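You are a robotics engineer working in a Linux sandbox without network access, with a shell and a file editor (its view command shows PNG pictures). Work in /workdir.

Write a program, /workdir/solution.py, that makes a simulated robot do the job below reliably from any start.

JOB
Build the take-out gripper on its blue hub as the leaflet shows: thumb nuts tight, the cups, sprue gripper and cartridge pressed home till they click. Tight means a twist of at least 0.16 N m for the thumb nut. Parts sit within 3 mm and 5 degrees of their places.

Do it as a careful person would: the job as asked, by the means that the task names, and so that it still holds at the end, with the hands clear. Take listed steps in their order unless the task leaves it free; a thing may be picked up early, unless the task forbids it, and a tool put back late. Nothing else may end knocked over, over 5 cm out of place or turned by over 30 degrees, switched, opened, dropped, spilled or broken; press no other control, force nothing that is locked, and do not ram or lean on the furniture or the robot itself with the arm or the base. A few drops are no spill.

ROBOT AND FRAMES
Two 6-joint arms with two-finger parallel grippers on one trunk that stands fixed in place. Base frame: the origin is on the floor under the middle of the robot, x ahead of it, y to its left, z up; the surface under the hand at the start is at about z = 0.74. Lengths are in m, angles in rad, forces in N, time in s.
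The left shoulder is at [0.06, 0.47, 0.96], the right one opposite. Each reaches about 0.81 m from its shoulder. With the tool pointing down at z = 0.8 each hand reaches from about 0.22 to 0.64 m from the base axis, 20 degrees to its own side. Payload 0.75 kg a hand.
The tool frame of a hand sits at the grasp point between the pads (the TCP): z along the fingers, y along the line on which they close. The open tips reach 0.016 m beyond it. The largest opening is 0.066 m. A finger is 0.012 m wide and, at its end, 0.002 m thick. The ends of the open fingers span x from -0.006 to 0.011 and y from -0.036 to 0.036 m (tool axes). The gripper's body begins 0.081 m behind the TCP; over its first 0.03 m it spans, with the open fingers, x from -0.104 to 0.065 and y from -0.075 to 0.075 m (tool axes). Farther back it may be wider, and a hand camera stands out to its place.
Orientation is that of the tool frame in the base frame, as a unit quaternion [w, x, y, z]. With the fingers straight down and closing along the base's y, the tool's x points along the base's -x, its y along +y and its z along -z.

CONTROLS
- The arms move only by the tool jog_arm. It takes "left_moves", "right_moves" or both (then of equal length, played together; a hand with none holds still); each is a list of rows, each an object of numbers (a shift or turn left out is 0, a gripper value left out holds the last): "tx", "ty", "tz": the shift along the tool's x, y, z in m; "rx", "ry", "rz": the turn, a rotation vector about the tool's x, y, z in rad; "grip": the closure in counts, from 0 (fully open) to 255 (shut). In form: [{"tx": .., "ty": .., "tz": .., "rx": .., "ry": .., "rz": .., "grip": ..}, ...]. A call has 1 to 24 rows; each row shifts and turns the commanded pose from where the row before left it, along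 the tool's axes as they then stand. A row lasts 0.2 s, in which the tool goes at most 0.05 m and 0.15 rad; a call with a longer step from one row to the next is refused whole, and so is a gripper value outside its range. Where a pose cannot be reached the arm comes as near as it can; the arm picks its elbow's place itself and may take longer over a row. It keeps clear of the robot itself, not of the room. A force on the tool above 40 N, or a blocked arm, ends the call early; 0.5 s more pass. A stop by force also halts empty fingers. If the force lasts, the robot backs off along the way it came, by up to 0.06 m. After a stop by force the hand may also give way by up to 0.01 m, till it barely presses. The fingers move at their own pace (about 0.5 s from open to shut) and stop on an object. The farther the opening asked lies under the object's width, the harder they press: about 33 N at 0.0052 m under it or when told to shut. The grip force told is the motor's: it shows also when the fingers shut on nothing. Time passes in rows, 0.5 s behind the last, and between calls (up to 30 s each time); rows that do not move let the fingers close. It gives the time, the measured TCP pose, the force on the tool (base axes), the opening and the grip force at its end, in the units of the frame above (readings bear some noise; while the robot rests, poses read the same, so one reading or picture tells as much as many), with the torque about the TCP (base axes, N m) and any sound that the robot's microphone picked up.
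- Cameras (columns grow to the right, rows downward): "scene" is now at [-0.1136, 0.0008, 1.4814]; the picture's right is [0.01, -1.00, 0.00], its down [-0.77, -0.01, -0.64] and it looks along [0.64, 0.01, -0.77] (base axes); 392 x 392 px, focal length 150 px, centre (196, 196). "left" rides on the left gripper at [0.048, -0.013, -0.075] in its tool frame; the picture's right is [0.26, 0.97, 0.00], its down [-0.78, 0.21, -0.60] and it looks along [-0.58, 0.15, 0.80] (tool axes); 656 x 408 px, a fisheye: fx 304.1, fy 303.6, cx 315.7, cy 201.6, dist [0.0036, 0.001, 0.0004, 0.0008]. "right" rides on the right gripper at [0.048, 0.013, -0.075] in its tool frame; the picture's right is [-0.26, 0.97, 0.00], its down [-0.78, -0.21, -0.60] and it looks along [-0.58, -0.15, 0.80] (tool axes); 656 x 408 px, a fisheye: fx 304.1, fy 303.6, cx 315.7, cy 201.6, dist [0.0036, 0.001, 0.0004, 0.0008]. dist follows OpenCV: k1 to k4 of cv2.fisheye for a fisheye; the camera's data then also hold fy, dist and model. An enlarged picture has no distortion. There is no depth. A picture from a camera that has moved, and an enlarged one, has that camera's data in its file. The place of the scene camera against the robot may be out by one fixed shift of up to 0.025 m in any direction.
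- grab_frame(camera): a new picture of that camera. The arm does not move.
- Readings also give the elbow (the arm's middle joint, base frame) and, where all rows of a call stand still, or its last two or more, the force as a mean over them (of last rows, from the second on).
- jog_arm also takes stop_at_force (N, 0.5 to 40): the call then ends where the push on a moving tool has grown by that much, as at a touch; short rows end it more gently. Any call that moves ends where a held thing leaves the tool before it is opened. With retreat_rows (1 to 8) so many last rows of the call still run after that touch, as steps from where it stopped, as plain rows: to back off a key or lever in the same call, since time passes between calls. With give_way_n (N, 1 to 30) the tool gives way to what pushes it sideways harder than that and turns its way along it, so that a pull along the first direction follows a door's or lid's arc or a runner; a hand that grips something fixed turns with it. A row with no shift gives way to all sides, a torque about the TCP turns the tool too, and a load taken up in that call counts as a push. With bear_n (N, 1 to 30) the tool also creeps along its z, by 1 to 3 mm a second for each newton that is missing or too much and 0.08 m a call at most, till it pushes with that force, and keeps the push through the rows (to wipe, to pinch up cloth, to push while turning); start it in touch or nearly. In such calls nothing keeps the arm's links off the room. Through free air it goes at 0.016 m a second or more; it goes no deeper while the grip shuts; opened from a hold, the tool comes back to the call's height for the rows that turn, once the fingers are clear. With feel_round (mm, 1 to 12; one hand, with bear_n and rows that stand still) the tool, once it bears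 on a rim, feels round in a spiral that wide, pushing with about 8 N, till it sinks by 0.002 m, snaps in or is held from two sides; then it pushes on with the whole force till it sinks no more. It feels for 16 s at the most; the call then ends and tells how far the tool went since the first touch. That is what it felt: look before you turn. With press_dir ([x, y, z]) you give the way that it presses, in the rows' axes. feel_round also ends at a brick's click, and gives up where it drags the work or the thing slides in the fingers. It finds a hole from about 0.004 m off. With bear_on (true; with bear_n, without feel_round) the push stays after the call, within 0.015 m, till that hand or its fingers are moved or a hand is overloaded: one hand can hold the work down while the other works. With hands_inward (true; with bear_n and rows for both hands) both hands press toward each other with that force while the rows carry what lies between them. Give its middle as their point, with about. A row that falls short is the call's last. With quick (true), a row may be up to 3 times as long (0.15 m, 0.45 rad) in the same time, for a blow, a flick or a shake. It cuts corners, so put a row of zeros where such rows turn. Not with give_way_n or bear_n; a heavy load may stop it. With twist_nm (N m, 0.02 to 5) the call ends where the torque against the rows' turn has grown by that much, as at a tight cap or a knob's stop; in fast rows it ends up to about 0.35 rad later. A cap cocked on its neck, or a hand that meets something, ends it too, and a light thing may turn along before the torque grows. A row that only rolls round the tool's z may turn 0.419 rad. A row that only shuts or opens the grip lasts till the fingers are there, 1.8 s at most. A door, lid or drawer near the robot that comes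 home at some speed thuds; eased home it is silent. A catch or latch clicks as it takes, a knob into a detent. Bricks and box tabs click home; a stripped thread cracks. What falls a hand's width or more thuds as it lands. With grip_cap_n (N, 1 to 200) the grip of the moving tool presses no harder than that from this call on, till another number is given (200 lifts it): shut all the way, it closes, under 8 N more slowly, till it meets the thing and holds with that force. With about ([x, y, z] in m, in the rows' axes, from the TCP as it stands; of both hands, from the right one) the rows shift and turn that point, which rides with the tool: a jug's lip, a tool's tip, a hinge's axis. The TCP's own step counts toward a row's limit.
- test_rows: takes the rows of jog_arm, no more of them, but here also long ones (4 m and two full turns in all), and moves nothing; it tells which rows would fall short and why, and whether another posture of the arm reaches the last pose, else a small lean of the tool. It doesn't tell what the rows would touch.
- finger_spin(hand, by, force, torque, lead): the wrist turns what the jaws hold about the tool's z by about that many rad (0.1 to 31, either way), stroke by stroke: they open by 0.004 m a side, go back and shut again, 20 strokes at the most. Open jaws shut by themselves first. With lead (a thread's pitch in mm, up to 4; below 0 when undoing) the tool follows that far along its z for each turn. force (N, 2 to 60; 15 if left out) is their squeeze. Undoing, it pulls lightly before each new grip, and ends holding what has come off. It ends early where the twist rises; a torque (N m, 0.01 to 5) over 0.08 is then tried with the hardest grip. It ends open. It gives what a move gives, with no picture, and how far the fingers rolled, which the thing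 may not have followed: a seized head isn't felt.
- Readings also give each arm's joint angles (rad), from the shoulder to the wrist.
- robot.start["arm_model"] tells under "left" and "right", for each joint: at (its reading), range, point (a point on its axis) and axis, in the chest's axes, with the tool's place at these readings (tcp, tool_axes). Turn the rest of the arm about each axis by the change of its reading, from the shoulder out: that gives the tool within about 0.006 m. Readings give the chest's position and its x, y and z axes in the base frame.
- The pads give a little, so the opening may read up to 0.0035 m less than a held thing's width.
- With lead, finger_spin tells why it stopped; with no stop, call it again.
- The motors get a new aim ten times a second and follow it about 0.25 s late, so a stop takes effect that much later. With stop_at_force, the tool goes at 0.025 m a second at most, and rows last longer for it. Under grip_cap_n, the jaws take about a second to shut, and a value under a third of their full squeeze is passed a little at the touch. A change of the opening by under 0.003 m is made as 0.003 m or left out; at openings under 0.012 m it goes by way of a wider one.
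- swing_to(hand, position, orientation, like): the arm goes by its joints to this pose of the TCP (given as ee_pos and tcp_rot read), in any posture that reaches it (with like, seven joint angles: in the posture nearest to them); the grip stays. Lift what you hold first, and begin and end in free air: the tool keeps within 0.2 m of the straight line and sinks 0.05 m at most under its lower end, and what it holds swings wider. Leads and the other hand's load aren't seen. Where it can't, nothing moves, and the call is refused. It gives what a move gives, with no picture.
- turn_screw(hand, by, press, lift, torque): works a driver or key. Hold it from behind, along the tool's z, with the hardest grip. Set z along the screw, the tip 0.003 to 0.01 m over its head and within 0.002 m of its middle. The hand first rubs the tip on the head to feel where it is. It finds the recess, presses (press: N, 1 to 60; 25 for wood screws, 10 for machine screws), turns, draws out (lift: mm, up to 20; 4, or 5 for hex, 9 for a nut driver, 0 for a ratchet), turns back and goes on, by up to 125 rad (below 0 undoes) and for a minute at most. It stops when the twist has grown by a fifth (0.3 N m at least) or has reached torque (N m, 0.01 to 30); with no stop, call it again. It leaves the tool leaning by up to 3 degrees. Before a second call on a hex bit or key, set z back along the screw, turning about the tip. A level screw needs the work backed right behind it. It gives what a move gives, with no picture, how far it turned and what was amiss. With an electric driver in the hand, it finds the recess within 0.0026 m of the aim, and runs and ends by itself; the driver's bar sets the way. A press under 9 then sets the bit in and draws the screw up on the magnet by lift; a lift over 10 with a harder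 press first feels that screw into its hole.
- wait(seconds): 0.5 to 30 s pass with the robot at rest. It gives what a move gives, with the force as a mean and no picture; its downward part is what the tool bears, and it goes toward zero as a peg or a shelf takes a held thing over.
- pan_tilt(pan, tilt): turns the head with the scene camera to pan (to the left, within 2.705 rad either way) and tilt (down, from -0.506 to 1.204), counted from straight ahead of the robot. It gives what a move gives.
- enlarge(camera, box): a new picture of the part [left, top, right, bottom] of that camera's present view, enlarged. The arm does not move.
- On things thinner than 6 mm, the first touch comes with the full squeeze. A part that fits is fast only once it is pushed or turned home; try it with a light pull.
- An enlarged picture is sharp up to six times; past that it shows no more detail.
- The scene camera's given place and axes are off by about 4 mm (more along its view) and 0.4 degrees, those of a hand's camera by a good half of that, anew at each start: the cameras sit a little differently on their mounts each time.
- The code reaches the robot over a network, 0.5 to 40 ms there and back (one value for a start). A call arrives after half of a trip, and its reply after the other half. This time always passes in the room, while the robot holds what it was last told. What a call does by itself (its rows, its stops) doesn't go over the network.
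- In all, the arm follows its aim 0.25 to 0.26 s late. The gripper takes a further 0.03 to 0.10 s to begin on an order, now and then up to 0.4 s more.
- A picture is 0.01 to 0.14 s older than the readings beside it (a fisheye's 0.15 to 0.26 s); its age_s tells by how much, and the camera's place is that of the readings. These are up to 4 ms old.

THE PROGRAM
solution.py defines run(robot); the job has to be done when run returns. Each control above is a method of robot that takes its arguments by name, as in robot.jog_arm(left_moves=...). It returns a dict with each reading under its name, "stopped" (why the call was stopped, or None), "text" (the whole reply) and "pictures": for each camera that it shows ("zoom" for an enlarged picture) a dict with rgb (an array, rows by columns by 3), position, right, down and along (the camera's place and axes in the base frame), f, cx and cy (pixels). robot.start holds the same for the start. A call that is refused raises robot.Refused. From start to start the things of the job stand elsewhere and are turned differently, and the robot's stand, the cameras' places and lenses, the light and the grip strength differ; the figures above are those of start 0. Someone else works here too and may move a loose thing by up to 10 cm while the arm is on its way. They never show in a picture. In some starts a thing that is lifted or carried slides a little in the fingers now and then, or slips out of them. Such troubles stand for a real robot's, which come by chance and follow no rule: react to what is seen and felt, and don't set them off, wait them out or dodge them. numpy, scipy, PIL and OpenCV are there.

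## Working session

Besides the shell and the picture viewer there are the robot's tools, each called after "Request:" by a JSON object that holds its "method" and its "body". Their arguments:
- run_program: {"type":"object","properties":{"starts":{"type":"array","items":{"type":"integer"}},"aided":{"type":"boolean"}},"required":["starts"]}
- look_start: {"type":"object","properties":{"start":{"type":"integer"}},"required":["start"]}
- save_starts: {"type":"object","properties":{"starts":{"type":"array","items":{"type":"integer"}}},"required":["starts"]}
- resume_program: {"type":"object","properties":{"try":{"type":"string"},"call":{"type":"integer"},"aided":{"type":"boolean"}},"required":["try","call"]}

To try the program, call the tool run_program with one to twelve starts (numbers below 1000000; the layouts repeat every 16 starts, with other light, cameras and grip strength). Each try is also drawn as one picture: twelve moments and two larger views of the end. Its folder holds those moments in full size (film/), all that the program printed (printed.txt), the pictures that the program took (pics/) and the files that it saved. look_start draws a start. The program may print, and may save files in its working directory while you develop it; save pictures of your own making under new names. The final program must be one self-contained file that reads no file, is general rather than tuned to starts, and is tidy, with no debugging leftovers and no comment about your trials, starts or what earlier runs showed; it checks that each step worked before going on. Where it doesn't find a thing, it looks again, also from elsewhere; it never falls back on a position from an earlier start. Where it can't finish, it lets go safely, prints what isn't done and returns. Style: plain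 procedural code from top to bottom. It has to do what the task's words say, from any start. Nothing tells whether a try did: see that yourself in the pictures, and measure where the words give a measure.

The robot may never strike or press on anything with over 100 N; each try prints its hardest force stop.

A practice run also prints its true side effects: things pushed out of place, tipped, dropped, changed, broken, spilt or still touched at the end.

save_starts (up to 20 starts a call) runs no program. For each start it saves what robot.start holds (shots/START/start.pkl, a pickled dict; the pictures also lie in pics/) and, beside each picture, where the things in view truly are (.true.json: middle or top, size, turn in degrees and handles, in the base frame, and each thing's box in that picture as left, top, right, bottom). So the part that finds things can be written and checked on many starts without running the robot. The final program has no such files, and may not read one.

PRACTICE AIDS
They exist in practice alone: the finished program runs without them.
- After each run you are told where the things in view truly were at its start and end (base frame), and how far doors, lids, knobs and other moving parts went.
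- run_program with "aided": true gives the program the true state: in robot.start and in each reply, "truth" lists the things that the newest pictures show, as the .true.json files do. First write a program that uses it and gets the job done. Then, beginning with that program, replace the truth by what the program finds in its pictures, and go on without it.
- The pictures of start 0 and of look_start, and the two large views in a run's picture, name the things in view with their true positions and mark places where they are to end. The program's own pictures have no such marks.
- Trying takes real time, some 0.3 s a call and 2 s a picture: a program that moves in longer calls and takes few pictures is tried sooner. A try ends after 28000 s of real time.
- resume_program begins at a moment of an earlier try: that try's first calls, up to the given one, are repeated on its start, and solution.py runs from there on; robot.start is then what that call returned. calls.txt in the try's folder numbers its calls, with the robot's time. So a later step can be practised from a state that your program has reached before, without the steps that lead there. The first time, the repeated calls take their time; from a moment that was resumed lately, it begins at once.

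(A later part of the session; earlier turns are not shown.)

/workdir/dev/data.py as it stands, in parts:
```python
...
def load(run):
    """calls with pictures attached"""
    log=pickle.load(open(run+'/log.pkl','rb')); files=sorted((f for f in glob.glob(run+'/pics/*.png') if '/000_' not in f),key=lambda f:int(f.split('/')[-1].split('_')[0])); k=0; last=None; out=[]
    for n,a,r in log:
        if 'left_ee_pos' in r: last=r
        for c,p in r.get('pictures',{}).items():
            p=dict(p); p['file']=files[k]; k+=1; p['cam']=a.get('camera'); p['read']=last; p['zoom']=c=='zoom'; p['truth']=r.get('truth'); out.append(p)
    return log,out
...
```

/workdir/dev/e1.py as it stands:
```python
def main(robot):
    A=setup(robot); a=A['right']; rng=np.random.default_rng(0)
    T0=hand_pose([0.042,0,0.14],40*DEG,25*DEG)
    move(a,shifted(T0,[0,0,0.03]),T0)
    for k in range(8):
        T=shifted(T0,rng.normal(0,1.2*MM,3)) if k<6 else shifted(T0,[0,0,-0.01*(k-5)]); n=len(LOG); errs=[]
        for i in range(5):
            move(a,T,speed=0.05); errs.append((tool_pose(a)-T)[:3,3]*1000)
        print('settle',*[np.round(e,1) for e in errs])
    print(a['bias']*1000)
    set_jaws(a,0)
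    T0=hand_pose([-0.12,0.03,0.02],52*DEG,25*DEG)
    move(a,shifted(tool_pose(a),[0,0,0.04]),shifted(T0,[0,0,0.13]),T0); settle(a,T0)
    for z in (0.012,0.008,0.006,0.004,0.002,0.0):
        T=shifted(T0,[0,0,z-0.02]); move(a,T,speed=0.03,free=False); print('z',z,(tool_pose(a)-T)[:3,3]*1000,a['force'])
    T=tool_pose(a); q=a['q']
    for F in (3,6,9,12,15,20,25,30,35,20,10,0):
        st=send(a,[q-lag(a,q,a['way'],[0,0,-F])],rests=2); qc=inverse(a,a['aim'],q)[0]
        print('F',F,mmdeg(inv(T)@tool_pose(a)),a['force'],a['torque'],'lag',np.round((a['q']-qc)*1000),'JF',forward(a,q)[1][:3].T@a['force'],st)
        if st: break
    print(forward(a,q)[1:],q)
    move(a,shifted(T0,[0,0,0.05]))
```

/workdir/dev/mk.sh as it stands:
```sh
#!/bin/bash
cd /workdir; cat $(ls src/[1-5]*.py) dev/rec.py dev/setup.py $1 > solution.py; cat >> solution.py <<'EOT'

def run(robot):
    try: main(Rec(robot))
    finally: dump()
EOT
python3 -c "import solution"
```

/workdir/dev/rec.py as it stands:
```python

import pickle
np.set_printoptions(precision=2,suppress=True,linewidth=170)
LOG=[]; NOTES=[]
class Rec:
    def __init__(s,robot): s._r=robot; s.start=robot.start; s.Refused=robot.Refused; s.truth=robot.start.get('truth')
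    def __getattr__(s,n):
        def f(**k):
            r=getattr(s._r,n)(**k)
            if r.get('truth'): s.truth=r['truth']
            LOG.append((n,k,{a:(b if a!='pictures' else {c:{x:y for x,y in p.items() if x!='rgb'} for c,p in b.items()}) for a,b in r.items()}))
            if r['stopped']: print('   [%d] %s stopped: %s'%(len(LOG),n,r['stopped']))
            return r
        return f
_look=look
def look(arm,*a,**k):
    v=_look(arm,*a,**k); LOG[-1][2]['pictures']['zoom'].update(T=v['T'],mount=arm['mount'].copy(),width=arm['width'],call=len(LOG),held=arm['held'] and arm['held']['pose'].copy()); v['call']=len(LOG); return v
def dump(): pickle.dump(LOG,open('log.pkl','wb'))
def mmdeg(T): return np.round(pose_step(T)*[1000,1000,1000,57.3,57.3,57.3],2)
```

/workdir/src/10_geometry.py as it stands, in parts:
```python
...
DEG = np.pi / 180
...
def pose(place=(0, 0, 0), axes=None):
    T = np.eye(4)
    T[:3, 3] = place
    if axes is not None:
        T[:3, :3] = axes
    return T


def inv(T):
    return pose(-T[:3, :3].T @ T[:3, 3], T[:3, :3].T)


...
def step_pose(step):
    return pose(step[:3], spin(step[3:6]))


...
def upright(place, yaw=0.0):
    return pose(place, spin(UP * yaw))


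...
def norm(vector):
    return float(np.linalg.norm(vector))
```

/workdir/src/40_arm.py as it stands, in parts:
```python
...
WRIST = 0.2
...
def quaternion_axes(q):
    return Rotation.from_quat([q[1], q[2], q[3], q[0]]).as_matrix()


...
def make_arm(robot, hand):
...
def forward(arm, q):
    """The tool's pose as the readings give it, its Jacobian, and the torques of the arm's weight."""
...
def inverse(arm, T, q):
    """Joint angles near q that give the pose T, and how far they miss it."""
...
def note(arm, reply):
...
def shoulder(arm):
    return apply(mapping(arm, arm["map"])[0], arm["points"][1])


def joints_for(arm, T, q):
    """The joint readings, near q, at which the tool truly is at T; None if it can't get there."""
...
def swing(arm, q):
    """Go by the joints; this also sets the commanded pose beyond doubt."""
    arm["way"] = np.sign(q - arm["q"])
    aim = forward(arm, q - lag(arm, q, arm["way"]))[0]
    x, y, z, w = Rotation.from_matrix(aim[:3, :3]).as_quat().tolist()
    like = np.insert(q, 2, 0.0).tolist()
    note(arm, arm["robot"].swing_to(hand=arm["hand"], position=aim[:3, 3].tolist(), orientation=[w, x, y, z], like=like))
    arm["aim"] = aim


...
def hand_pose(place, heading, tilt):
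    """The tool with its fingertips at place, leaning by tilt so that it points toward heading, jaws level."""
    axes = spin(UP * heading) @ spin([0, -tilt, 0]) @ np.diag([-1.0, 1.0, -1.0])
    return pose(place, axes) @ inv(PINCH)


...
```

```bash
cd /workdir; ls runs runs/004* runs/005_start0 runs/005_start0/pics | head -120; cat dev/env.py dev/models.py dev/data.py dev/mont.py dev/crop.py
```

```text
runs:
002_start1
003_start0
004_start0
005_start0
005_start1
005_start2
005_start3
006_start0
007_start0

runs/004_start0:
calls.txt
film
film.png
log.pkl
pics
printed.txt
solution.py

runs/005_start0:
calls.txt
film
film.png
log.pkl
pics
printed.txt
solution.py

runs/005_start0/pics:
000_left.json
000_left.png
000_right.json
000_right.png
000_scene.json
000_scene.png
004_zoom.json
004_zoom.png
005_zoom.json
005_zoom.png
006_zoom.json
006_zoom.png
010_zoom.json
010_zoom.png
013_zoom.json
013_zoom.png
017_zoom.json
017_zoom.png
020_zoom.json
020_zoom.png
024_zoom.json
024_zoom.png
027_zoom.json
027_zoom.png
031_zoom.json
031_zoom.png
034_zoom.json
034_zoom.png
038_zoom.json
038_zoom.png
041_zoom.json
041_zoom.png
045_zoom.json
045_zoom.png
048_zoom.json
048_zoom.png
052_zoom.json
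052_zoom.png
055_zoom.json
055_zoom.png
059_zoom.json
059_zoom.png
063_zoom.json
063_zoom.png
066_zoom.json
066_zoom.png
070_zoom.json
070_zoom.png
074_zoom.json
074_zoom.png
077_zoom.json
077_zoom.png
081_zoom.json
081_zoom.png
084_zoom.json
084_zoom.png
088_zoom.json
088_zoom.png
092_zoom.json
092_zoom.png
095_zoom.json
095_zoom.png
099_zoom.json
099_zoom.png
104_zoom.json
104_zoom.png
107_zoom.json
107_zoom.png
111_zoom.json
111_zoom.png
114_zoom.json
114_zoom.png
118_zoom.json
118_zoom.png
121_zoom.json
121_zoom.png
125_zoom.json
125_zoom.png
128_zoom.json
128_zoom.png
132_zoom.json
132_zoom.png
135_zoom.json
135_zoom.png
139_zoom.json
139_zoom.png
142_zoom.json
142_zoom.png
146_zoom.json
146_zoom.png
import sys,glob,time,pickle,json; sys.path.insert(0,'/workdir/dev')
for f in ('10_geometry','20_shapes','30_vision'): exec(open(f'/workdir/src/{f}.py').read())
exec(open('/workdir/dev/models.py').read())
from data import load, rgb
from mont import mont
np.set_printoptions(precision=3,suppress=True,linewidth=170)
def q2R(q): return Rotation.from_quat([q[1],q[2],q[3],q[0]]).as_matrix()
def camT(p):
    return pose(p['position'],Rotation.from_matrix(np.array([p['right'],p['down'],p['along']]).T).as_matrix())
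def mk(p,T=None): return make_view(dict(p,rgb=rgb(p)),camT(p) if T is None else T)
def mount(h):
    s=1 if h=='right' else -1
    return pose([0.0477,s*0.0125,-0.0753],Rotation.from_matrix(np.array([[-s*0.2567,0.9665,0],[-0.7753,-s*0.2057,-0.5972],[-0.5771,-s*0.1535,0.8021]]).T).as_matrix())
def draw(view,things,others=(),s=1,txt=''):
    im=(255*(view['rgb']/255)**0.7).astype(np.uint8); im=cv2.resize(im,None,fx=s,fy=s,interpolation=cv2.INTER_CUBIC)
    e=visible_edges(view,list(things),list(others),4)
    if len(e['pixels']):
        o,c=find_edges(view,e,3)
        for p,a,b in zip(e['pixels'],o,c):
            cv2.circle(im,tuple(int(v) for v in np.round(((p+.5)*s-.5)*8)),8,(0,255,0) if abs(a)<1.2 and b>0.15 else (255,0,255),-1,cv2.LINE_AA,3)
    cv2.putText(im,txt,(4,18),0,0.6,(255,255,0),2)
    return im
from scipy.spatial import cKDTree
def shape_ba(items,maker,g,free,iters=4,win=(6,4,3,3,2,2,2,2),gsig=2.0):
    """items: dict(view,T,spread,others,guess,group); maker(g,item)->pieces"""
    g=dict(g)
    for it in range(iters):
        n=len(free); H=np.eye(n)/gsig**2; b=np.zeros(n); rs=[]; cache={}
        def pieces(gg,item,key):
            k=(key,item.get('kind'))
            if k not in cache: cache[k]=maker(gg,item)
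            return cache[k]
        groups={}
        for item in items:
            v=item['view']; T=item['T']; pc=pieces(g,item,None); eye=v['T'][:3,3]; gap=4
            e=visible_edges(v,[(s,T@P) for s,P in pc],item.get('others',[]),gap)
            if len(e['pixels'])<12: continue
            o,c=find_edges(v,e,win[it]); J=edge_jacobian(v,e,T); G=np.zeros((len(o),n))
            for k,name in enumerate(free):
                g2=dict(g); g2[name]+=0.003; pts=[]
                for s,P in pieces(g2,item,name):
                    le=apply(inv(T@P),eye); pts.append(apply(T@P,outline(s,le,gap*norm(le)/v['f'])[0]))
                pts=np.concatenate(pts); d,i=cKDTree(pts).query(e['points']); ok=d<0.02*MM
                G[:,k]=ok*np.sum((project(v,pts[i])-e['pixels'])*e['normals'],1)/0.003
            w=np.clip(3*c-0.3,0,1)/(1+(o/max(win[it]/2,1))**2)**2; rs.append(np.abs(o[c>0.15]))
            groups.setdefault(item.get('group',id(item)),[]).append((item,J,G,o,w))
        back=[]
        for grp in groups.values():
            item=grp[0][0]; pr=np.diag(1/np.asarray(item['spread'])**2)*item.get('pw',10); J,G,o,w=(np.concatenate([x[k] for x in grp]) for k in(1,2,3,4))
            A=J.T@(w[:,None]*J)+pr; B=J.T@(w[:,None]*G); a=J.T@(w*o)-pr@pose_step(inv(item['guess'])@item['T'])
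            H+=G.T@(w[:,None]*G)-B.T@np.linalg.solve(A,B); b+=G.T@(w*o)-B.T@np.linalg.solve(A,a); back.append((grp,A,B,a))
        d=np.linalg.solve(H,b)*1.3
        for grp,A,B,a in back:
            st=step_pose(np.linalg.solve(A,a-B@d))
            for x in grp: x[0]['T']=x[0]['T']@st
        for k,name in enumerate(free): g[name]+=d[k]
        print(it,'med %.3f'%np.median(np.concatenate(rs)),{k:round(float(g[k]),2) for k in free},flush=True)
    return g
HUBP=dict(xn=-62,xf=112,w=30,h=21.7,rx=6.2,ry=10.2,xh=90.9,rh=5.85,s=42,sh=31.7,sr=2.93,px=59.75,pz=-56.1,pt=9.1,r0=10.9,r1=14.3,rz=4.3,pc=1.0)
def hub_shape(g):
    s=box(BLUE,(g['xn'],g['xf']),(-g['w'],g['w']),(-g['h'],0))+box(NAVY,(-g['rx'],g['rx']),(-g['ry'],g['ry']),(-1,0.02))+lathe(NAVY,[(g['rh'],-1),(g['rh'],0.02)],g['xh'])
    for x in(-g['s'],g['s']):
        s+=lathe(STEEL,[(g['sr'],0),(g['sr'],g['sh']-1),(g['sr']-0.8,g['sh'])],x)
        for k in(-1,1): s+=box(BLUE,(x+k*g['r0'],x+k*g['r1']),(-g['w'],g['w']),(0,g['rz']))
    s+=[solid(SLATE,[(i*(g['px']-a),j*(g['px']-b),z) for i in(-1,1) for j in(-1,1) for a,b,z in((g['pc'],g['pc'],g['pz']),(0,g['pc'],g['pz']-g['pc']),(g['pc'],0,g['pz']-g['pc']),(0,g['pc'],g['pz']-g['pt']),(g['pc'],0,g['pz']-g['pt']))])]
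    s+=lathe(VAGUE,[(20,g['pz']),(20,-34),(31,-34),(31,-g['h'])],sharp=False)
    s+=box(VAGUE,(84,99),(-52,-30),(-18,-3),False)
    return s
FINP=dict(xa=8.1,xb=-1.95,zt=16.1,t0=1.7,xk=18.74,xl=-20.74,yk=5.16,tk=24.9,zk=-37)
def finger_shape(g,side):
    tip=[(x,side*y,g['zt']) for x in(g['xa'],g['xb']) for y in(0,g['t0'])]+[(x,side*y,g['zk']) for x in(g['xk'],g['xl']) for y in(g['yk'],g['tk'])]
    base=[(x,side*y,z) for x,z in((18,-36),(25,-42),(28,-51),(24,-62),(24,-70),(-27,-70),(-28,-55),(-21,-36)) for y in(6,30 if z<-40 else 25)]
    return [solid(FINGER,tip),solid(VAGUE,base,False)]
import pickle, glob, json, numpy as np, cv2
def load(run):
    """calls with pictures attached"""
    log=pickle.load(open(run+'/log.pkl','rb')); files=sorted((f for f in glob.glob(run+'/pics/*.png') if '/000_' not in f),key=lambda f:int(f.split('/')[-1].split('_')[0])); k=0; last=None; out=[]
    for n,a,r in log:
        if 'left_ee_pos' in r: last=r
        for c,p in r.get('pictures',{}).items():
            p=dict(p); p['file']=files[k]; k+=1; p['cam']=a.get('camera'); p['read']=last; p['zoom']=c=='zoom'; p['truth']=r.get('truth'); out.append(p)
    return log,out
def rgb(p): return cv2.imread(p['file'])[...,::-1].copy()
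import sys
from PIL import Image, ImageDraw
def mont(files,out='/workdir/pics/m.png',cols=3,w=520,rot=True):
    ims=[]
    for f in files:
        im=Image.open(f).convert('RGB') if isinstance(f,str) else Image.fromarray(f)
        im=im.resize((w,int(im.height*w/im.width)),Image.LANCZOS)
        if isinstance(f,str): ImageDraw.Draw(im).text((3,3),f.split('/')[-1],fill=(255,0,255))
        ims.append(im)
    rows=[ims[i:i+cols] for i in range(0,len(ims),cols)]
    H=sum(max(i.height for i in r) for r in rows)
    W=Image.new('RGB',(w*cols,H)); y=0
    for r in rows:
        for k,i in enumerate(r): W.paste(i,(k*w,y))
        y+=max(i.height for i in r)
    W.save(out)
if __name__=='__main__':
    mont(sys.argv[3:],cols=int(sys.argv[1]),w=int(sys.argv[2]))
import sys
from PIL import Image, ImageDraw
def crop(f,box,s,step=20):
    im=Image.open(f).convert('RGB') if isinstance(f,str) else Image.fromarray(f)
    im=im.crop(box).resize((int((box[2]-box[0])*s),int((box[3]-box[1])*s)),Image.BICUBIC)
    d=ImageDraw.Draw(im)
    for x in range((box[0]//step+1)*step,box[2],step):
        X=(x+0.5-box[0])*s; d.line([X,0,X,8],fill=(255,0,255)); d.text((X+2,8),str(x),fill=(255,0,255))
        for y in range((box[1]//step+1)*step,box[3],step):
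            Y=(y+0.5-box[1])*s; d.point([X,Y],fill=(255,0,255)); d.point([X+1,Y],fill=(255,0,255))
    for y in range((box[1]//step+1)*step,box[3],step):
        Y=(y+0.5-box[1])*s; d.line([0,Y,8,Y],fill=(255,0,255)); d.text((10,Y-4),str(y),fill=(255,0,255))
    return im
def side(ims,out='/workdir/pics/m.png'):
    W=Image.new('RGB',(sum(i.width for i in ims),max(i.height for i in ims))); x=0
    for i in ims: W.paste(i,(x,0)); x+=i.width
    W.save(out)
```

View /workdir/start0/pics/000_scene.png

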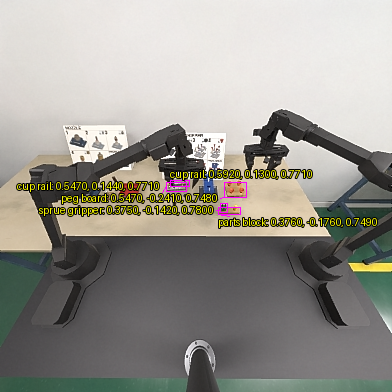

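```bash
cd /workdir; python3 dev/mont.py 4 400 $(ls runs/005_start0/pics/*zoom.png | sed -n '1,3p;4,40p' | awk 'NR<=3 || NR%3==0' | head -16)
```

```text
(no output)
```

View /workdir/pics/m.png

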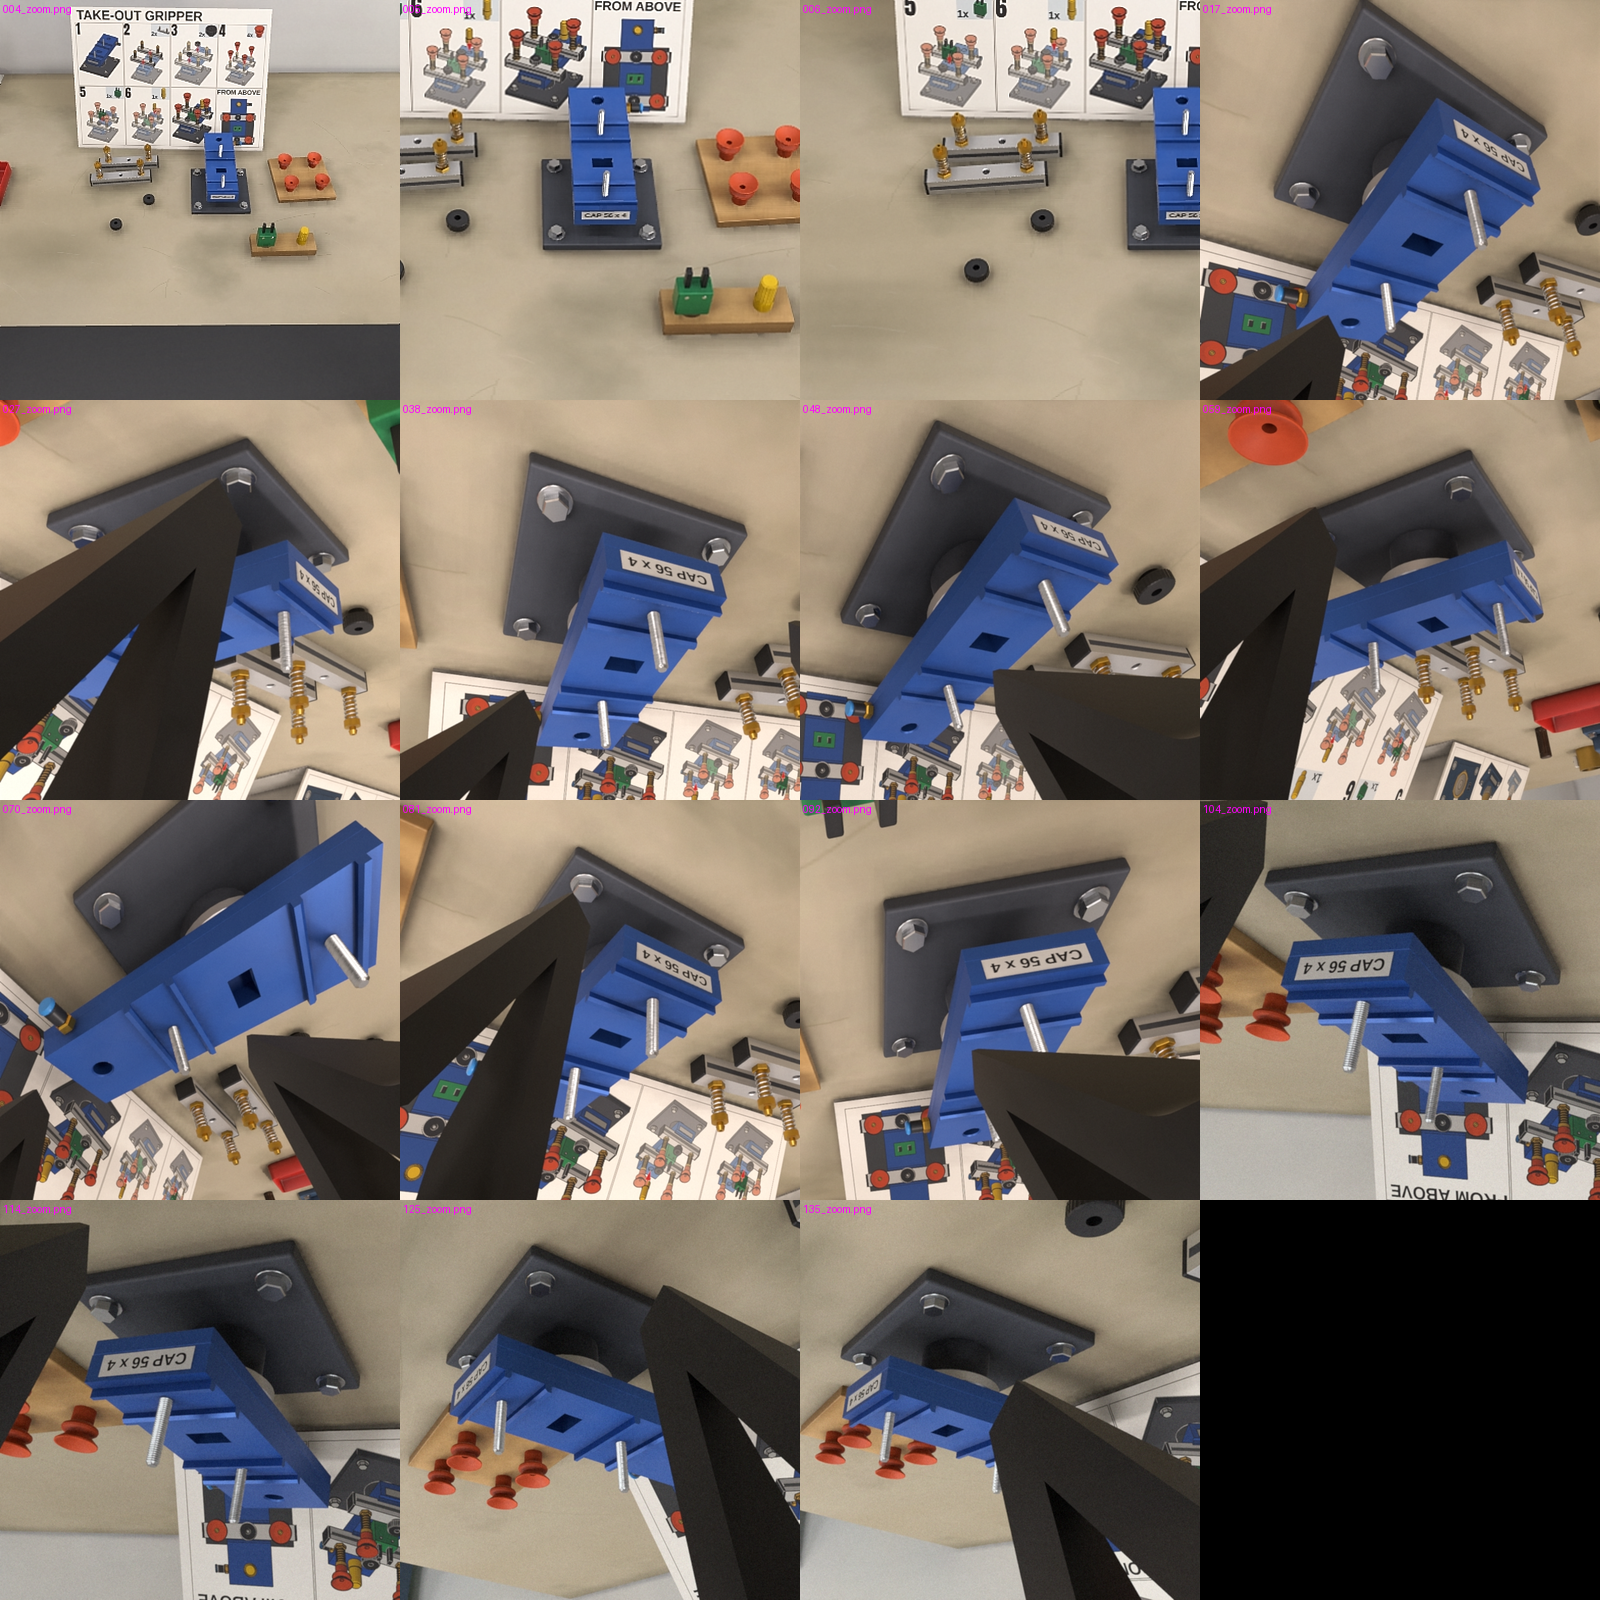

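```bash
cd /workdir; cat > dev/off.py <<'EOF'
import sys,glob,pickle,time; sys.path.insert(0,'/workdir/dev')
for f in sorted(glob.glob('/workdir/src/[1-5]*.py')): exec(compile(open(f).read(),f,'exec'))
np.set_printoptions(precision=2,suppress=True,linewidth=170)
class R0:
    def __init__(s,n=0): s.start=pickle.load(open(f'/workdir/shots/{n}/start.pkl','rb'))
def arms(n=0):
    r=R0(n); A={h:make_arm(r,h) for h in('left','right')}
    for a in A.values(): a['base']=inv(upright([0.513,-0.063,0.74]))
    return A
def reach(a,T): return norm(T[:3,3]-WRIST*T[:3,2]-shoulder(a))
EOF
cat > /tmp/t.py <<'EOF'
exec(open('/workdir/dev/off.py').read())
A=arms()
for h,L in (('left',([(-0.07,0.08,0.15),-45,10],[(-0.12,0.0,0.17),-5,25],[(0.0,0.10,0.16),-85,35],[(-0.14,0.10,0.13),-35,30],[(-0.14,0.04,0.15),-25,25])),('right',([(-0.05,-0.05,0.16),45,10],[(-0.10,-0.01,0.17),0,20],[(0.02,-0.07,0.15),90,30],[(-0.06,-0.07,0.14),40,35]))):
    a=A[h]; print(shoulder(a),a['range'].T)
    for p,hd,t in L:
        T=hand_pose(p,hd*DEG,t*DEG); print(h,p,hd,t,reach(a,T),joints_for(a,T,a['q']))
EOF
python3 /tmp/t.py; cat runs/007_start0/printed.txt | head -20
```

```text
[-0.45  0.53  0.22] [[-3.05 -1.82  0.03 -3.05 -1.83 -3.05]
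 [ 3.05  1.22  3.11  3.05  2.2   3.05]]
left (-0.07, 0.08, 0.15) -45 10 0.5766142726741289 [ 0.87  0.82  0.82 -0.02  1.33  0.09]
left (-0.12, 0.0, 0.17) -5 25 0.5977040330048643 [ 1.13  0.97  0.52 -0.38  1.43  1.06]
left (0.0, 0.1, 0.16) -85 35 0.5545743778900805 [ 0.62  0.75  1.02  0.54  1.01 -1.08]
left (-0.14, 0.1, 0.13) -35 30 0.44747691867678285 [ 1.02  0.43  1.68 -0.37  0.59  0.67]
left (-0.14, 0.04, 0.15) -25 25 0.5271950724203641 [ 1.1   0.63  1.23 -0.32  0.96  0.8 ]
[-0.45 -0.41  0.22] [[-3.05 -1.82  0.03 -3.05 -1.83 -3.05]
 [ 3.05  1.22  3.11  3.05  2.2   3.05]]
right (-0.05, -0.05, 0.16) 45 10 0.526644628873324 [ 0.72  0.57  1.23  0.01  1.17 -0.07]
right (-0.1, -0.01, 0.17) 0 20 0.5107277600270336 [ 0.95  0.51  1.33 -0.32  1.11  1.07]
right (0.02, -0.07, 0.15) 90 30 0.5400626551610053 [ 0.46  0.69  1.14  0.52  1.12 -1.3 ]
right (-0.06, -0.07, 0.14) 40 35 0.40929690698888826 [ 0.71  0.32  1.85 -0.02  0.36  0.03]
left mount ok True [ 43.78 -13.35 -71.99]
right mount ok True [ 47.32  12.8  -78.18]
left 0.91 [ 2.95 -1.72 -0.78  0.74 -0.6   0.21] [ 0.01  0.    0.01  0.   -0.   -0.  ]
Traceback (most recent call last):
  File "solution.py", line 649, in run
    try: main(Rec(robot))
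         ~~~~^^^^^^^^^^^^
  File "solution.py", line 626, in main
    A=setup(robot); a=A['right']; rng=np.random.default_rng(0)
  File "solution.py", line 614, in setup
    move(a,hand_pose(place,head*DEG,tilt*DEG),speed=0.2,rests=3)
    ~~~~^^^^^^^^^^^^^^^^^^^^^^^^^^^^^^^^^^^^^^^^^^^^^^^^^^^^^^^^
  File "solution.py", line 502, in move
    raise Trouble("the %s hand cannot reach its next pose" % arm["hand"])
<run_path>.Trouble: the left hand cannot reach its next pose
```

```bash
cd /workdir; sed -i 's/\[(-0.12,0.0,0.17),-5,25\]/[(-0.14,0.04,0.15),-25,25]/' dev/setup.py; bash dev/mk.sh dev/e1.py
```

```text
(no output)
```

Request:
{"method": "run_program", "body": {"starts": [0], "aided": true}}

```text
start 0: the program ran to its end; ended at 107 s after 91 calls; force stops 0; side effects: none; picture: runs/008_start0/film.png
truly, at the start (base frame, m): cup rail middle [0.547, 0.144, 0.771], turned -85.0 degrees; cup rail middle [0.592, 0.13, 0.771], turned -87.0 degrees; thumb nut middle [0.424, 0.143, 0.747], turned -73.0 degrees; suction cup middle [0.513, -0.211, 0.763], turned -86.0 degrees; suction cup middle [0.518, -0.275, 0.763], turned -86.0 degrees; thumb nut middle [0.487, 0.082, 0.747], turned -64.0 degrees; suction cup middle [0.577, -0.207, 0.763], turned -86.0 degrees; suction cup middle [0.581, -0.271, 0.763], turned -86.0 degrees; sprue gripper middle [0.375, -0.142, 0.78], turned -89.0 degrees; vacuum cartridge middle [0.376, -0.21, 0.771], turned -89.0 degrees; parts block middle [0.376, -0.176, 0.749], turned -89.0 degrees; peg board middle [0.547, -0.241, 0.748], turned -86.0 degrees
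truly, at the end (base frame, m): cup rail middle [0.547, 0.144, 0.771], turned -85.0 degrees; cup rail middle [0.592, 0.13, 0.771], turned -87.0 degrees; thumb nut middle [0.424, 0.143, 0.747], turned -73.0 degrees; suction cup middle [0.513, -0.211, 0.763], turned -86.0 degrees; thumb nut middle [0.487, 0.082, 0.747], turned -64.0 degrees; suction cup middle [0.577, -0.207, 0.763], turned -86.0 degrees; sprue gripper middle [0.375, -0.142, 0.78], turned -89.0 degrees; vacuum cartridge middle [0.376, -0.21, 0.771], turned -89.0 degrees; parts block middle [0.376, -0.176, 0.749], turned -89.0 degrees; peg board middle [0.547, -0.241, 0.748], turned -86.0 degrees; gripper leaflet middle [0.738, 0.037, 0.873], turned -92.0 degrees; scrap tray middle [0.525, 0.44, 0.755], turned -90.0 degrees; filter middle [0.485, 0.565, 0.771], turned -90.0 degrees; filter block middle [0.485, 0.565, 0.749], turned -90.0 degrees
34 0.07] [2.2 0.7 1.8]
z 0.006 [ 0.63  0.12 -0.53] [0.3 0.9 1.6]
z 0.004 [-0.16  0.31  0.08] [-1.7 -2.   2. ]
z 0.002 [0.28 0.68 2.06] [-3.2 -2.5  4.3]
z 0.0 [0.28 0.68 4.06] [-4.9 -4.9  9. ]
F 3 [ 0.06  0.1  -0.04  0.02  0.16 -0.11] [-2.5 -1.6  2.6] [ 0.05 -0.02 -0.05] lag [6. 8. 3. 5. 6. 3.] JF [ 0.58 -0.87  0.27  0.07  0.25 -0.  ] None
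F 6 [ 0.06  0.16 -0.02  0.22  0.06 -0.68] [-1.5 -0.5  3.2] [ 0.07 -0.01 -0.02] lag [ 8.  6.  0. -8.  1.  6.] JF [ 0.5  -1.5  -0.48  0.05 -0.07 -0.  ] None
F 9 [-0.08  0.29  0.05  0.22  0.06 -0.68] [0.6 2.2 6.9] [-0.02  0.06  0.04] lag [ 8.  4. -4. -8. -1.  7.] JF [ 0.46 -4.22 -2.93  0.02 -1.01  0.  ] None
F 12 [ 0.09  0.37 -0.02  0.1  -0.15 -0.54] [0.4 1.6 5.6] [ 0.09 -0.07  0.02] lag [  8.   1.  -2.  -2. -10.   3.] JF [ 0.35 -3.39 -2.3   0.01 -0.78  0.  ] None
F 15 [ 0.03  0.3   0.    0.1  -0.15 -0.54] [0.6 2.7 8. ] [-0.02  0.06  0.01] lag [  7.  -3.  -3.  -2. -12.   3.] JF [ 0.62 -4.91 -3.43  0.03 -1.18  0.  ] None
F 20 [ 0.02  0.33  0.13  0.23 -0.11 -0.46] [-0.6  0.7 11.9] [0.09 0.   0.01] lag [  9. -14.  -5. -10. -14.  12.] JF [ 0.49 -6.59 -3.72  0.01 -1.11  0.  ] None
F 25 [-0.05  0.17  0.27  0.23 -0.11 -0.46] [-2.6 -1.4 19.3] [-0.09  0.06  0.02] lag [  8. -25.  -8. -10. -17.  11.] JF [  0.68 -10.08  -4.88   0.02  -1.26   0.  ] None
F 30 [-0.06  0.3   0.27  0.31 -0.05 -0.58] [-3.4 -2.8 24.4] [-0.02  0.04  0.04] lag [  9. -37. -10. -15. -19.  14.] JF [  0.58 -12.56  -5.82  -0.    -1.43   0.  ] None
F 35 [-0.15  0.26  0.39  0.06  0.21 -0.39] [-4.9 -4.9 28.9] [-0.14  0.13  0.06] lag [  7. -47. -16.   1. -15.   1.] JF [  0.55 -14.51  -6.2   -0.01  -1.37   0.  ] None
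F 20 [-0.12  0.2   0.27  0.06  0.21 -0.39] [-2.7 -0.9 15.6] [0.01 0.05 0.01] lag [  7. -12. -11.   2.  -5.   1.] JF [ 0.89 -8.11 -3.88  0.06 -1.    0.  ] None
F 10 [-0.03  0.17  0.   -0.13 -0.01 -0.5 ] [0.2 0.2 8.2] [-0.04  0.07 -0.02] lag [  5.   3.  -4.  12.  -4. -12.] JF [-0.02 -4.57 -2.62 -0.04 -0.78  0.  ] None
F 0 [-0.82 -0.24  0.21  0.31 -0.32 -0.63] [-0.4 -0.1  1. ] [-0.05  0.01  0.07] lag [  8.  10.  10. -13.  -3.  12.] JF [ 0.14 -0.49 -0.18  0.01 -0.04 -0.  ] None
(array([[-0.44, -0.12, -0.23, -0.06, -0.09,  0.  ],
       [ 0.33, -0.16, -0.31,  0.04, -0.15, -0.  ],
       [ 0.  , -0.55, -0.31, -0.  , -0.09,  0.  ],
       [ 0.  , -0.81, -0.81,  0.43, -0.84,  0.29],
       [ 0.  ,  0.59,  0.59,  0.58,  0.54,  0.35],
       [ 1.  ,  0.  ,  0.  , -0.69, -0.06, -0.89]]), array([0.  , 7.84, 2.97, 0.02, 0.36, 0.  ])) [ 0.94  0.73  1.61 -0.08  0.34  0.08]
```

```bash
cd /workdir; head -32 runs/008_start0/printed.txt; python3 - <<'EOF'
import pickle
L=pickle.load(open('/workdir/runs/008_start0/log.pkl','rb'))
print(L[-3][2]['text'][:1500]); print(L[-3][2].keys())
EOF
```

```text
left mount ok True [ 43.77 -13.35 -71.99]
right mount ok True [ 47.32  12.8  -78.18]
left 0.90 [ 2.82 -1.69 -0.82  0.67 -0.58  0.18] [ 0.01  0.    0.01  0.   -0.   -0.  ]
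left 0.90 [-0.01 -0.51  0.63 -0.06  0.06  0.  ] [ 0.11 -0.09  0.18  0.   -0.    0.  ]
left 0.94 [ 0.1   0.31 -0.47  0.09  0.14  0.07] [-0.09  0.28 -0.25  0.09  0.07  0.03]
left 0.92 [-0.1  -0.35 -0.05 -0.06  0.04  0.05] [-0.07 -0.2  -0.   -0.04  0.03  0.03]
[ -2.98   4.79   0.07   4.65   0.99  -0.73  11.53 -13.08 -10.48   0.85   1.81   0.16]
right 0.88 [ 2.33 -0.8  -1.54 -1.85  1.33 -0.3 ] [-0.   -0.01 -0.   -0.01  0.   -0.  ]
right 0.96 [-1.32  1.22  0.32  0.09  0.3  -0.09] [-0.33  0.   -0.05 -0.04  0.06 -0.01]
right 0.95 [ 0.51  0.65  0.64  0.05 -0.25 -0.17] [ 0.39  0.3   0.45  0.05 -0.16 -0.02]
right 0.94 [ 0.47  0.86  0.2  -0.1  -0.08  0.07] [ 0.24  0.56  0.15 -0.07 -0.05  0.06]
[  6.17  -3.72   0.32  -5.95  -3.07   1.69  30.54  22.58 -22.98  -3.72   3.37  -0.35]
settle [-0.  -0.   1.5] [-1.3 -0.6 -5.1] [ 2.4 -0.9  5.8] [-0.9 -0.8  1.5] [ 0.3  0.4 -0.5]
settle [0.6 1.4 0.6] [0.7 0.3 0.3] [-0.4 -0.8  0.1] [-0.6  1.3 -0.8] [ 0.3 -0.3 -0.4]
settle [1.9 1.  0.7] [-1.6 -1.8 -1.9] [-1.6 -0.7 -1.2] [ 0.   0.7 -1.2] [0.4 0.5 0.6]
settle [ 0.7 -0.3  0.6] [-0.4  0.5  1.6] [-1.4  1.3  1.3] [ 0.6 -0.4  1. ] [ 0.4 -1.2 -1.6]
settle [-2.1 -0.  -0.8] [1.9 0.3 1.8] [1.5 0.3 0.5] [ 0.4  0.5 -0.3] [-0.7  0.  -1.5]
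settle [-1.4 -0.1 -1.3] [ 0.6 -0.3 -0.7] [ 0.8  0.7 -0.1] [-0.2  1.6  1.8] [-0.7 -2.4 -6. ]
settle [ 1.8 -0.3  0.4] [-0.3  0.5  1. ] [-0.4  0.2  0.8] [-0.3  0.2  0.8] [-0.8  0.3  1.6]
settle [ 0.1 -0.8 -1.2] [-0.4 -0.3 -1.3] [-0.4  1.   2.9] [0.3 0.9 0.4] [ 1.3  0.4 -0.6]
[[ 0.    0.    0.    0.    0.    0.  ]
 [-1.77  5.35 -2.55  3.94  4.06  5.61]
 [ 1.45  3.   -8.42 -4.45 -3.49  3.56]]
z 0.012 [ 0.03 -0.66 -0.67] [-3.3 -3.5  1.3]
z 0.008 [1.09 0.34 0.07] [2.2 0.7 1.8]
z 0.006 [ 0.63  0.12 -0.53] [0.3 0.9 1.6]
z 0.004 [-0.16  0.31  0.08] [-1.7 -2.   2. ]
z 0.002 [0.28 0.68 2.06] [-3.2 -2.5  4.3]
z 0.0 [0.28 0.68 4.06] [-4.9 -4.9  9. ]
F 3 [ 0.06  0.1  -0.04  0.02  0.16 -0.11] [-2.5 -1.6  2.6] [ 0.05 -0.02 -0.05] lag [6. 8. 3. 5. 6. 3.] JF [ 0.58 -0.87  0.27  0.07  0.25 -0.  ] None
F 6 [ 0.06  0.16 -0.02  0.22  0.06 -0.68] [-1.5 -0.5  3.2] [ 0.07 -0.01 -0.02] lag [ 8.  6.  0. -8.  1.  6.] JF [ 0.5  -1.5  -0.48  0.05 -0.07 -0.  ] None
F 9 [-0.08  0.29  0.05  0.22  0.06 -0.68] [0.6 2.2 6.9] [-0.02  0.06  0.04] lag [ 8.  4. -4. -8. -1.  7.] JF [ 0.46 -4.22 -2.93  0.02 -1.01  0.  ] None
clock: 104.8
left_ee_pos: [0.2667, 0.3326, 1.0136]
left_tcp_rot: [-0.003, -0.002, 1.0, 0.01]
left_force: [-0.3, -0.2, 0.7]
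left_mean force: [0.0, -0.31, 0.03]
left_ft_torque: [0.01, -0.02, 0.01]
left_gripper_width: 0.066
left_finger_force: 0.1
left_joint angles: [0.597, -0.342, 0.0, 2.079, -0.012, 1.421, 0.602]
left_elbow: [0.0229, 0.4951, 1.263]
right_ee_pos: [0.3888, -0.0295, 0.7586]
right_tcp_rot: [0.211, -0.437, 0.869, 0.094]
right_force: [0.2, 0.2, 8.2]
right_mean force: [-0.95, 0.62, 9.55]
right_ft_torque: [-0.04, 0.07, -0.02]
right_gripper_width: 0.0
right_finger_force: 25.8
right_joint angles: [0.939, 0.726, 0.0, 1.611, -0.075, 0.34, 0.072]
right_elbow: [0.204, -0.273, 1.1451]
right joints allow a turn about the tool's z of: [2.967, -3.142]
chest position: [-0.0002, -0.0002, 0.96]
chest axes: [[1.0, 0.0, 0.0002], [0.0, 1.0, 0.0], [-0.0002, 0.0, 1.0]]
head pan, tilt: [0.009, 0.88]
dict_keys(['stopped', 'text', 'clock', 'left_ee_pos', 'left_tcp_rot', 'left_force', 'left_mean force', 'left_ft_torque', 'left_gripper_width', 'left_finger_force', 'left_joint angles', 'left_elbow', 'right_ee_pos', 'right_tcp_rot', 'right_force', 'right_mean force', 'right_ft_torque', 'right_gripper_width', 'right_finger_force', 'right_joint angles', 'right_elbow', "right joints allow a turn about the tool's z of", 'chest position', 'chest axes', 'head pan, tilt', 'truth', 'pictures'])
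```

```bash
cd /workdir; cat > dev/replay.py <<'EOF'
exec(open('/workdir/dev/off.py').read())
def replay(run,hand,n=0):
    L=pickle.load(open(run+'/log.pkl','rb')); a=arms(n)[hand]; aim=None; out=[]
    for i,(name,k,r) in enumerate(L):
        if name=='swing_to' and k['hand']==hand: aim=pose(k['position'],quaternion_axes(k['orientation']))
        elif name=='jog_arm' and hand+'_moves' in k:
            for row in k[hand+'_moves']: aim=aim@step_pose(np.array([row.get(c,0) for c in('tx','ty','tz','rx','ry','rz')]))
        elif name!='wait': continue
        if aim is None: continue
        note(a,r); out.append(dict(i=i+1,name=name,q=a['q'].copy(),qc=inverse(a,aim,a['q'])[0],r=r,k=k,rows=len(k.get(hand+'_moves',[])),clock=r['clock']))
    return a,out
EOF
cat > /tmp/t.py <<'EOF'
exec(open('/workdir/dev/replay.py').read())
a,out=replay('runs/008_start0','right')
np.set_printoptions(precision=1)
q0=out[10]['q']; p=None
for o in out[7:52]:
    if p: print(o['i'],o['rows'],'%.1f'%o['clock'],'dqc',(o['qc']-p['qc'])*1000,'dq',(o['q']-p['q'])*1000,'lag',(o['q']-o['qc'])*1000)
    p=o
print(q0,forward(a,q0)[2])
EOF
python3 /tmp/t.py
```

```text
25 2 39.1 dqc [-0.1 34.3 -0.1  0.1 -1.4 18.8] dq [-0.5  7.5  5.   4.3 -1.6  9.7] lag [-6.9 16.3  1.   1.6  6.3 -7. ]
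26 2 40.0 dqc [  0.3 -32.3 -32.  -17.3   8.3 -14.4] dq [  0.6 -11.8  -8.9 -18.    0.8  -5.5] lag [-6.7 36.8 24.1  0.8 -1.2  1.8]
27 2 40.9 dqc [-0.1 28.2 27.9 14.  -0.1 11.1] dq [-0.2 -0.  11.4 14.1 -0.7 -2.4] lag [ -6.8   8.5   7.7   0.9  -1.8 -11.7]
28 2 41.9 dqc [  0.1  10.2 -24.9  -0.1   0.5   3. ] dq [  0.2  10.6 -13.5   0.    4.2  11.2] lag [-6.6  8.9 19.1  1.1  1.9 -3.6]
29 2 42.8 dqc [-10.  -34.2  22.3   0.  -10.4 -13.8] dq [ 0.3 -2.6  3.8 -0.3 -7.1 -8.5] lag [ 3.7 40.6  0.6  0.7  5.3  1.7]
30 2 43.7 dqc [-0.9 -2.   4.4  0.4  5.3  7.1] dq [-0.6 -0.3  0.6 -3.4  2.9  0.8] lag [ 4.1 42.4 -3.2 -3.   2.8 -4.6]
31 2 44.6 dqc [-0.5 -3.4  7.3  3.1 -4.3 -6.8] dq [-0.3 -5.4 10.2  0.2 -2.6  2.4] lag [ 4.3 40.4 -0.3 -5.9  4.5  4.6]
32 2 45.6 dqc [ -0.3  35.4 -25.8   5.5   3.   -2.2] dq [  0.2   6.9 -10.2  10.2   4.   -2.2] lag [ 4.7 11.9 15.3 -1.1  5.6  4.6]
33 2 46.5 dqc [ -0.4 -32.9  21.6 -11.3  -2.2  -0.5] dq [  0.4   1.5  -5.2 -12.6   8.2   1.5] lag [  5.5  46.2 -11.5  -2.4  16.    6.5]
34 2 47.4 dqc [  0.1  41.4 -35.    5.6  -3.2  -0.7] dq [ -0.1   7.7  -9.1   2.8 -15.1  -0.4] lag [ 5.3 12.5 14.4 -5.2  4.1  6.7]
35 2 48.4 dqc [  0.  -34.2  25.6   2.2   8.8  -0.5] dq [-0.9 -7.7 19.2  4.3  3.  -3.1] lag [ 4.4 38.9  8.  -3.1 -1.7  4.2]
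36 2 49.3 dqc [ 12.   33.2 -24.1  -3.4   5.4  11.3] dq [ 2.1  1.1 -3.8 -3.   0.7  7.2] lag [-5.5  6.9 28.3 -2.7 -6.4  0. ]
37 2 50.2 dqc [-11.2   8.  -15.6   2.2   9.   -9.4] dq [ -1.5  14.6 -29.    6.4  19.7  -5.9] lag [ 4.2 13.4 14.9  1.4  4.3  3.5]
38 2 51.1 dqc [ 10.3 -36.   25.9  -1.  -15.4   5.6] dq [ -0.4  -7.6  10.8  -0.9 -11.5  -0.5] lag [-6.5 41.8 -0.2  1.5  8.2 -2.6]
39 2 52.1 dqc [  1.5 -18.4  33.3  -6.5 -13.8   2.5] dq [  1.5 -22.   39.1  -7.7 -21.4   2.7] lag [-6.5 38.2  5.6  0.3  0.5 -2.4]
40 2 53.0 dqc [  0.2  29.7 -17.2   3.1   6.2   0.2] dq [  2.3   3.  -10.6  -0.8  14.3   2.9] lag [-4.4 11.6 12.3 -3.6  8.7  0.3]
41 2 53.9 dqc [-10.8  -0.   13.3   6.1  -0.4  -6.2] dq [-0.1 -1.4  3.6  7.7 -2.5 -3.2] lag [ 6.3 10.2  2.5 -2.   6.6  3.3]
42 2 54.9 dqc [-3.   1.1  1.7 -6.6 -3.7  4. ] dq [-3.5  1.2 -0.8 -2.3 -1.9  1.4] lag [ 5.8 10.3 -0.   2.2  8.4  0.7]
43 2 55.8 dqc [12.1  0.1  2.4 -1.  -2.2 -3.6] dq [-0.3 -0.1  8.8 -1.2 -7.7 -3.4] lag [-6.6 10.1  6.4  2.   2.8  1. ]
44 2 56.7 dqc [  4.8 -30.1   3.7  -1.2  -2.7   5.5] dq [ 6.2  0.6 -1.6 -1.9 12.1  1. ] lag [-5.2 40.8  1.1  1.3 17.6 -3.5]
45 2 57.7 dqc [-13.5  -1.6   3.3   4.8 -11.    6.1] dq [ -4.9  -3.7   4.2   5.3 -22.4   4.1] lag [ 3.4 38.7  2.   1.9  6.2 -5.6]
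46 2 58.6 dqc [11.7 30.3 -0.1 -4.2  7.6 -0. ] dq [ 1.2  3.9 -4.5 -3.1  6.2  1.2] lag [-7.1 12.3 -2.4  3.   4.8 -4.4]
47 2 59.5 dqc [  1.2 -28.9   3.5  -1.2   1.9  -7. ] dq [ 2.  -0.7  3.2 -2.6  0.   3.1] lag [-6.2 40.5 -2.7  1.6  2.9  5.8]
48 2 60.4 dqc [-10.7  -1.2   0.9   1.7   3.6  -3.4] dq [ 0.1 -0.7  4.1  1.1  0.9 -6.8] lag [ 4.6 41.   0.4  1.   0.2  2.4]
49 2 61.4 dqc [ -3.8  32.9 -28.3   1.4   9.   -1.4] dq [-1.6  2.1 -8.6 -0.7  7.3 -3.5] lag [ 6.8 10.2 20.1 -1.  -1.5  0.3]
50 2 62.3 dqc [-1.5  1.3 -5.3  1.6  1.6  7.5] dq [ -2.5   7.1 -15.8   0.7  10.5   3.4] lag [ 5.9 15.9  9.6 -2.   7.4 -3.8]
51 2 63.2 dqc [ 12.8 -30.4  18.9   1.1  -9.   -5.4] dq [-0.3  0.  -0.9  5.  -3.3  1.6] lag [ -7.3  46.4 -10.2   1.9  13.1   3.2]
52 2 64.2 dqc [ 0.7 -8.1  9.2 -3.6 -4.2 -1.9] dq [ 4.3 -6.7  7.9 -8.7 -7.   1.6] lag [ -3.6  47.8 -11.5  -3.2  10.3   6.7]
53 2 65.3 dqc [-13.1  34.2  -0.    0.7   6.3  -3.2] dq [-6.   7.1  7.9  6.5  3.6 -9.1] lag [ 3.4 20.7 -3.6  2.6  7.5  0.8]
54 2 66.2 dqc [ 10.2   9.    2.4   3.4 -25.7   9.8] dq [  0.6   8.6   0.4  -2.3 -28.5   4.6] lag [-6.2 20.3 -5.6 -3.2  4.7 -4.4]
55 2 67.1 dqc [  2.9 -28.6   0.7  -4.5   3.5   0.3] dq [ 3.3 -4.2  5.3 -1.   0.8  3.8] lag [-5.8 44.7 -1.   0.4  2.  -0.9]
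56 2 68.1 dqc [-11.1  28.1 -16.9   1.6   7.7  -6.1] dq [-0.5  0.3 -0.4  1.2  1.9 -1.1] lag [ 4.8 16.9 15.4 -0.  -3.8  4.1]
57 2 69.0 dqc [-0.7  4.9 -6.   0.6  2.6 -1.8] dq [-0.5 -1.5  3.5  1.7 -4.6 -1.2] lag [  5.   10.6  24.9   1.1 -10.9   4.7]
58 2 69.9 dqc [-0.3  3.8 -6.   3.1  6.2 -0.9] dq [  0.2   3.8 -12.2   1.8  16.9  -2.2] lag [ 5.4 10.6 18.8 -0.3 -0.3  3.4]
59 3 71.1 dqc [ -0.4  10.7  40.7  -2.2 -40.5   6.2] dq [ -1.    8.9  28.2  -5.3 -42.4   1.9] lag [ 4.8  8.8  6.3 -3.4 -2.1 -0.9]
60 2 72.0 dqc [ 11.4   1.6 -21.6  -1.7   7.9  -5.2] dq [  0.3   5.7 -12.5   3.5  14.5  -1. ] lag [-6.3 13.  15.4  1.8  4.5  3.3]
61 2 72.9 dqc [  0.2 -36.2  15.    3.8  -1.6   4.6] dq [ 0.8 -6.4  0.1  3.5 -1.3  1.1] lag [-5.7 42.8  0.4  1.5  4.8 -0.2]
62 2 73.8 dqc [-11.2  33.2   6.3  -3.5  -8.   -4.4] dq [ -0.4   1.7   6.4  -2.2 -12.3   2.2] lag [ 5.1 11.2  0.6  2.9  0.5  6.3]
63 2 74.8 dqc [ -0.2   0.8 -17.9  -1.8   4.3  -2.4] dq [  0.2   6.5 -10.2  -7.4   8.6  -0.4] lag [ 5.5 16.8  8.2 -2.8  4.8  8.3]
64 3 76.3 dqc [ 0.  0. -0. -0.  0.  0.] dq [-0.6  0.7 -1.8  1.   1.1 -3.1] lag [ 4.9 17.6  6.5 -1.8  5.9  5.2]
65 16 80.0 dqc [ 248.5 -127.9  639.4  -28.9 -495.7   62.9] dq [ 240.9 -140.9  638.1  -49.6 -502.4   77. ] lag [ -2.7   4.6   5.2 -22.5  -0.9  19.3]
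66 2 81.0 dqc [-11.2   7.7  -6.8  -3.4  -2.6 -10. ] dq [ -1.4  11.    0.3  14.9   0.1 -19.2] lag [ 7.2  7.9 12.4 -4.3  1.8 10. ]
67 2 81.9 dqc [ -1.4 -31.3  -9.3   4.7   4.   -0.4] dq [ -2.6  -2.4 -10.9   2.7  11.5  -5.4] lag [ 5.9 36.8 10.7 -6.2  9.2  4.9]
68 2 82.8 dqc [10.1 30.2 11.4  2.5  0.7  3.9] dq [-0.2  3.   0.8 17.3 -4.2 -5.4] lag [-4.5  9.6  0.1  8.6  4.3 -4.4]
[ 0.7  0.8  1.  -0.   0.9  0. ] [0.  9.  3.9 0.  0.4 0. ]
```

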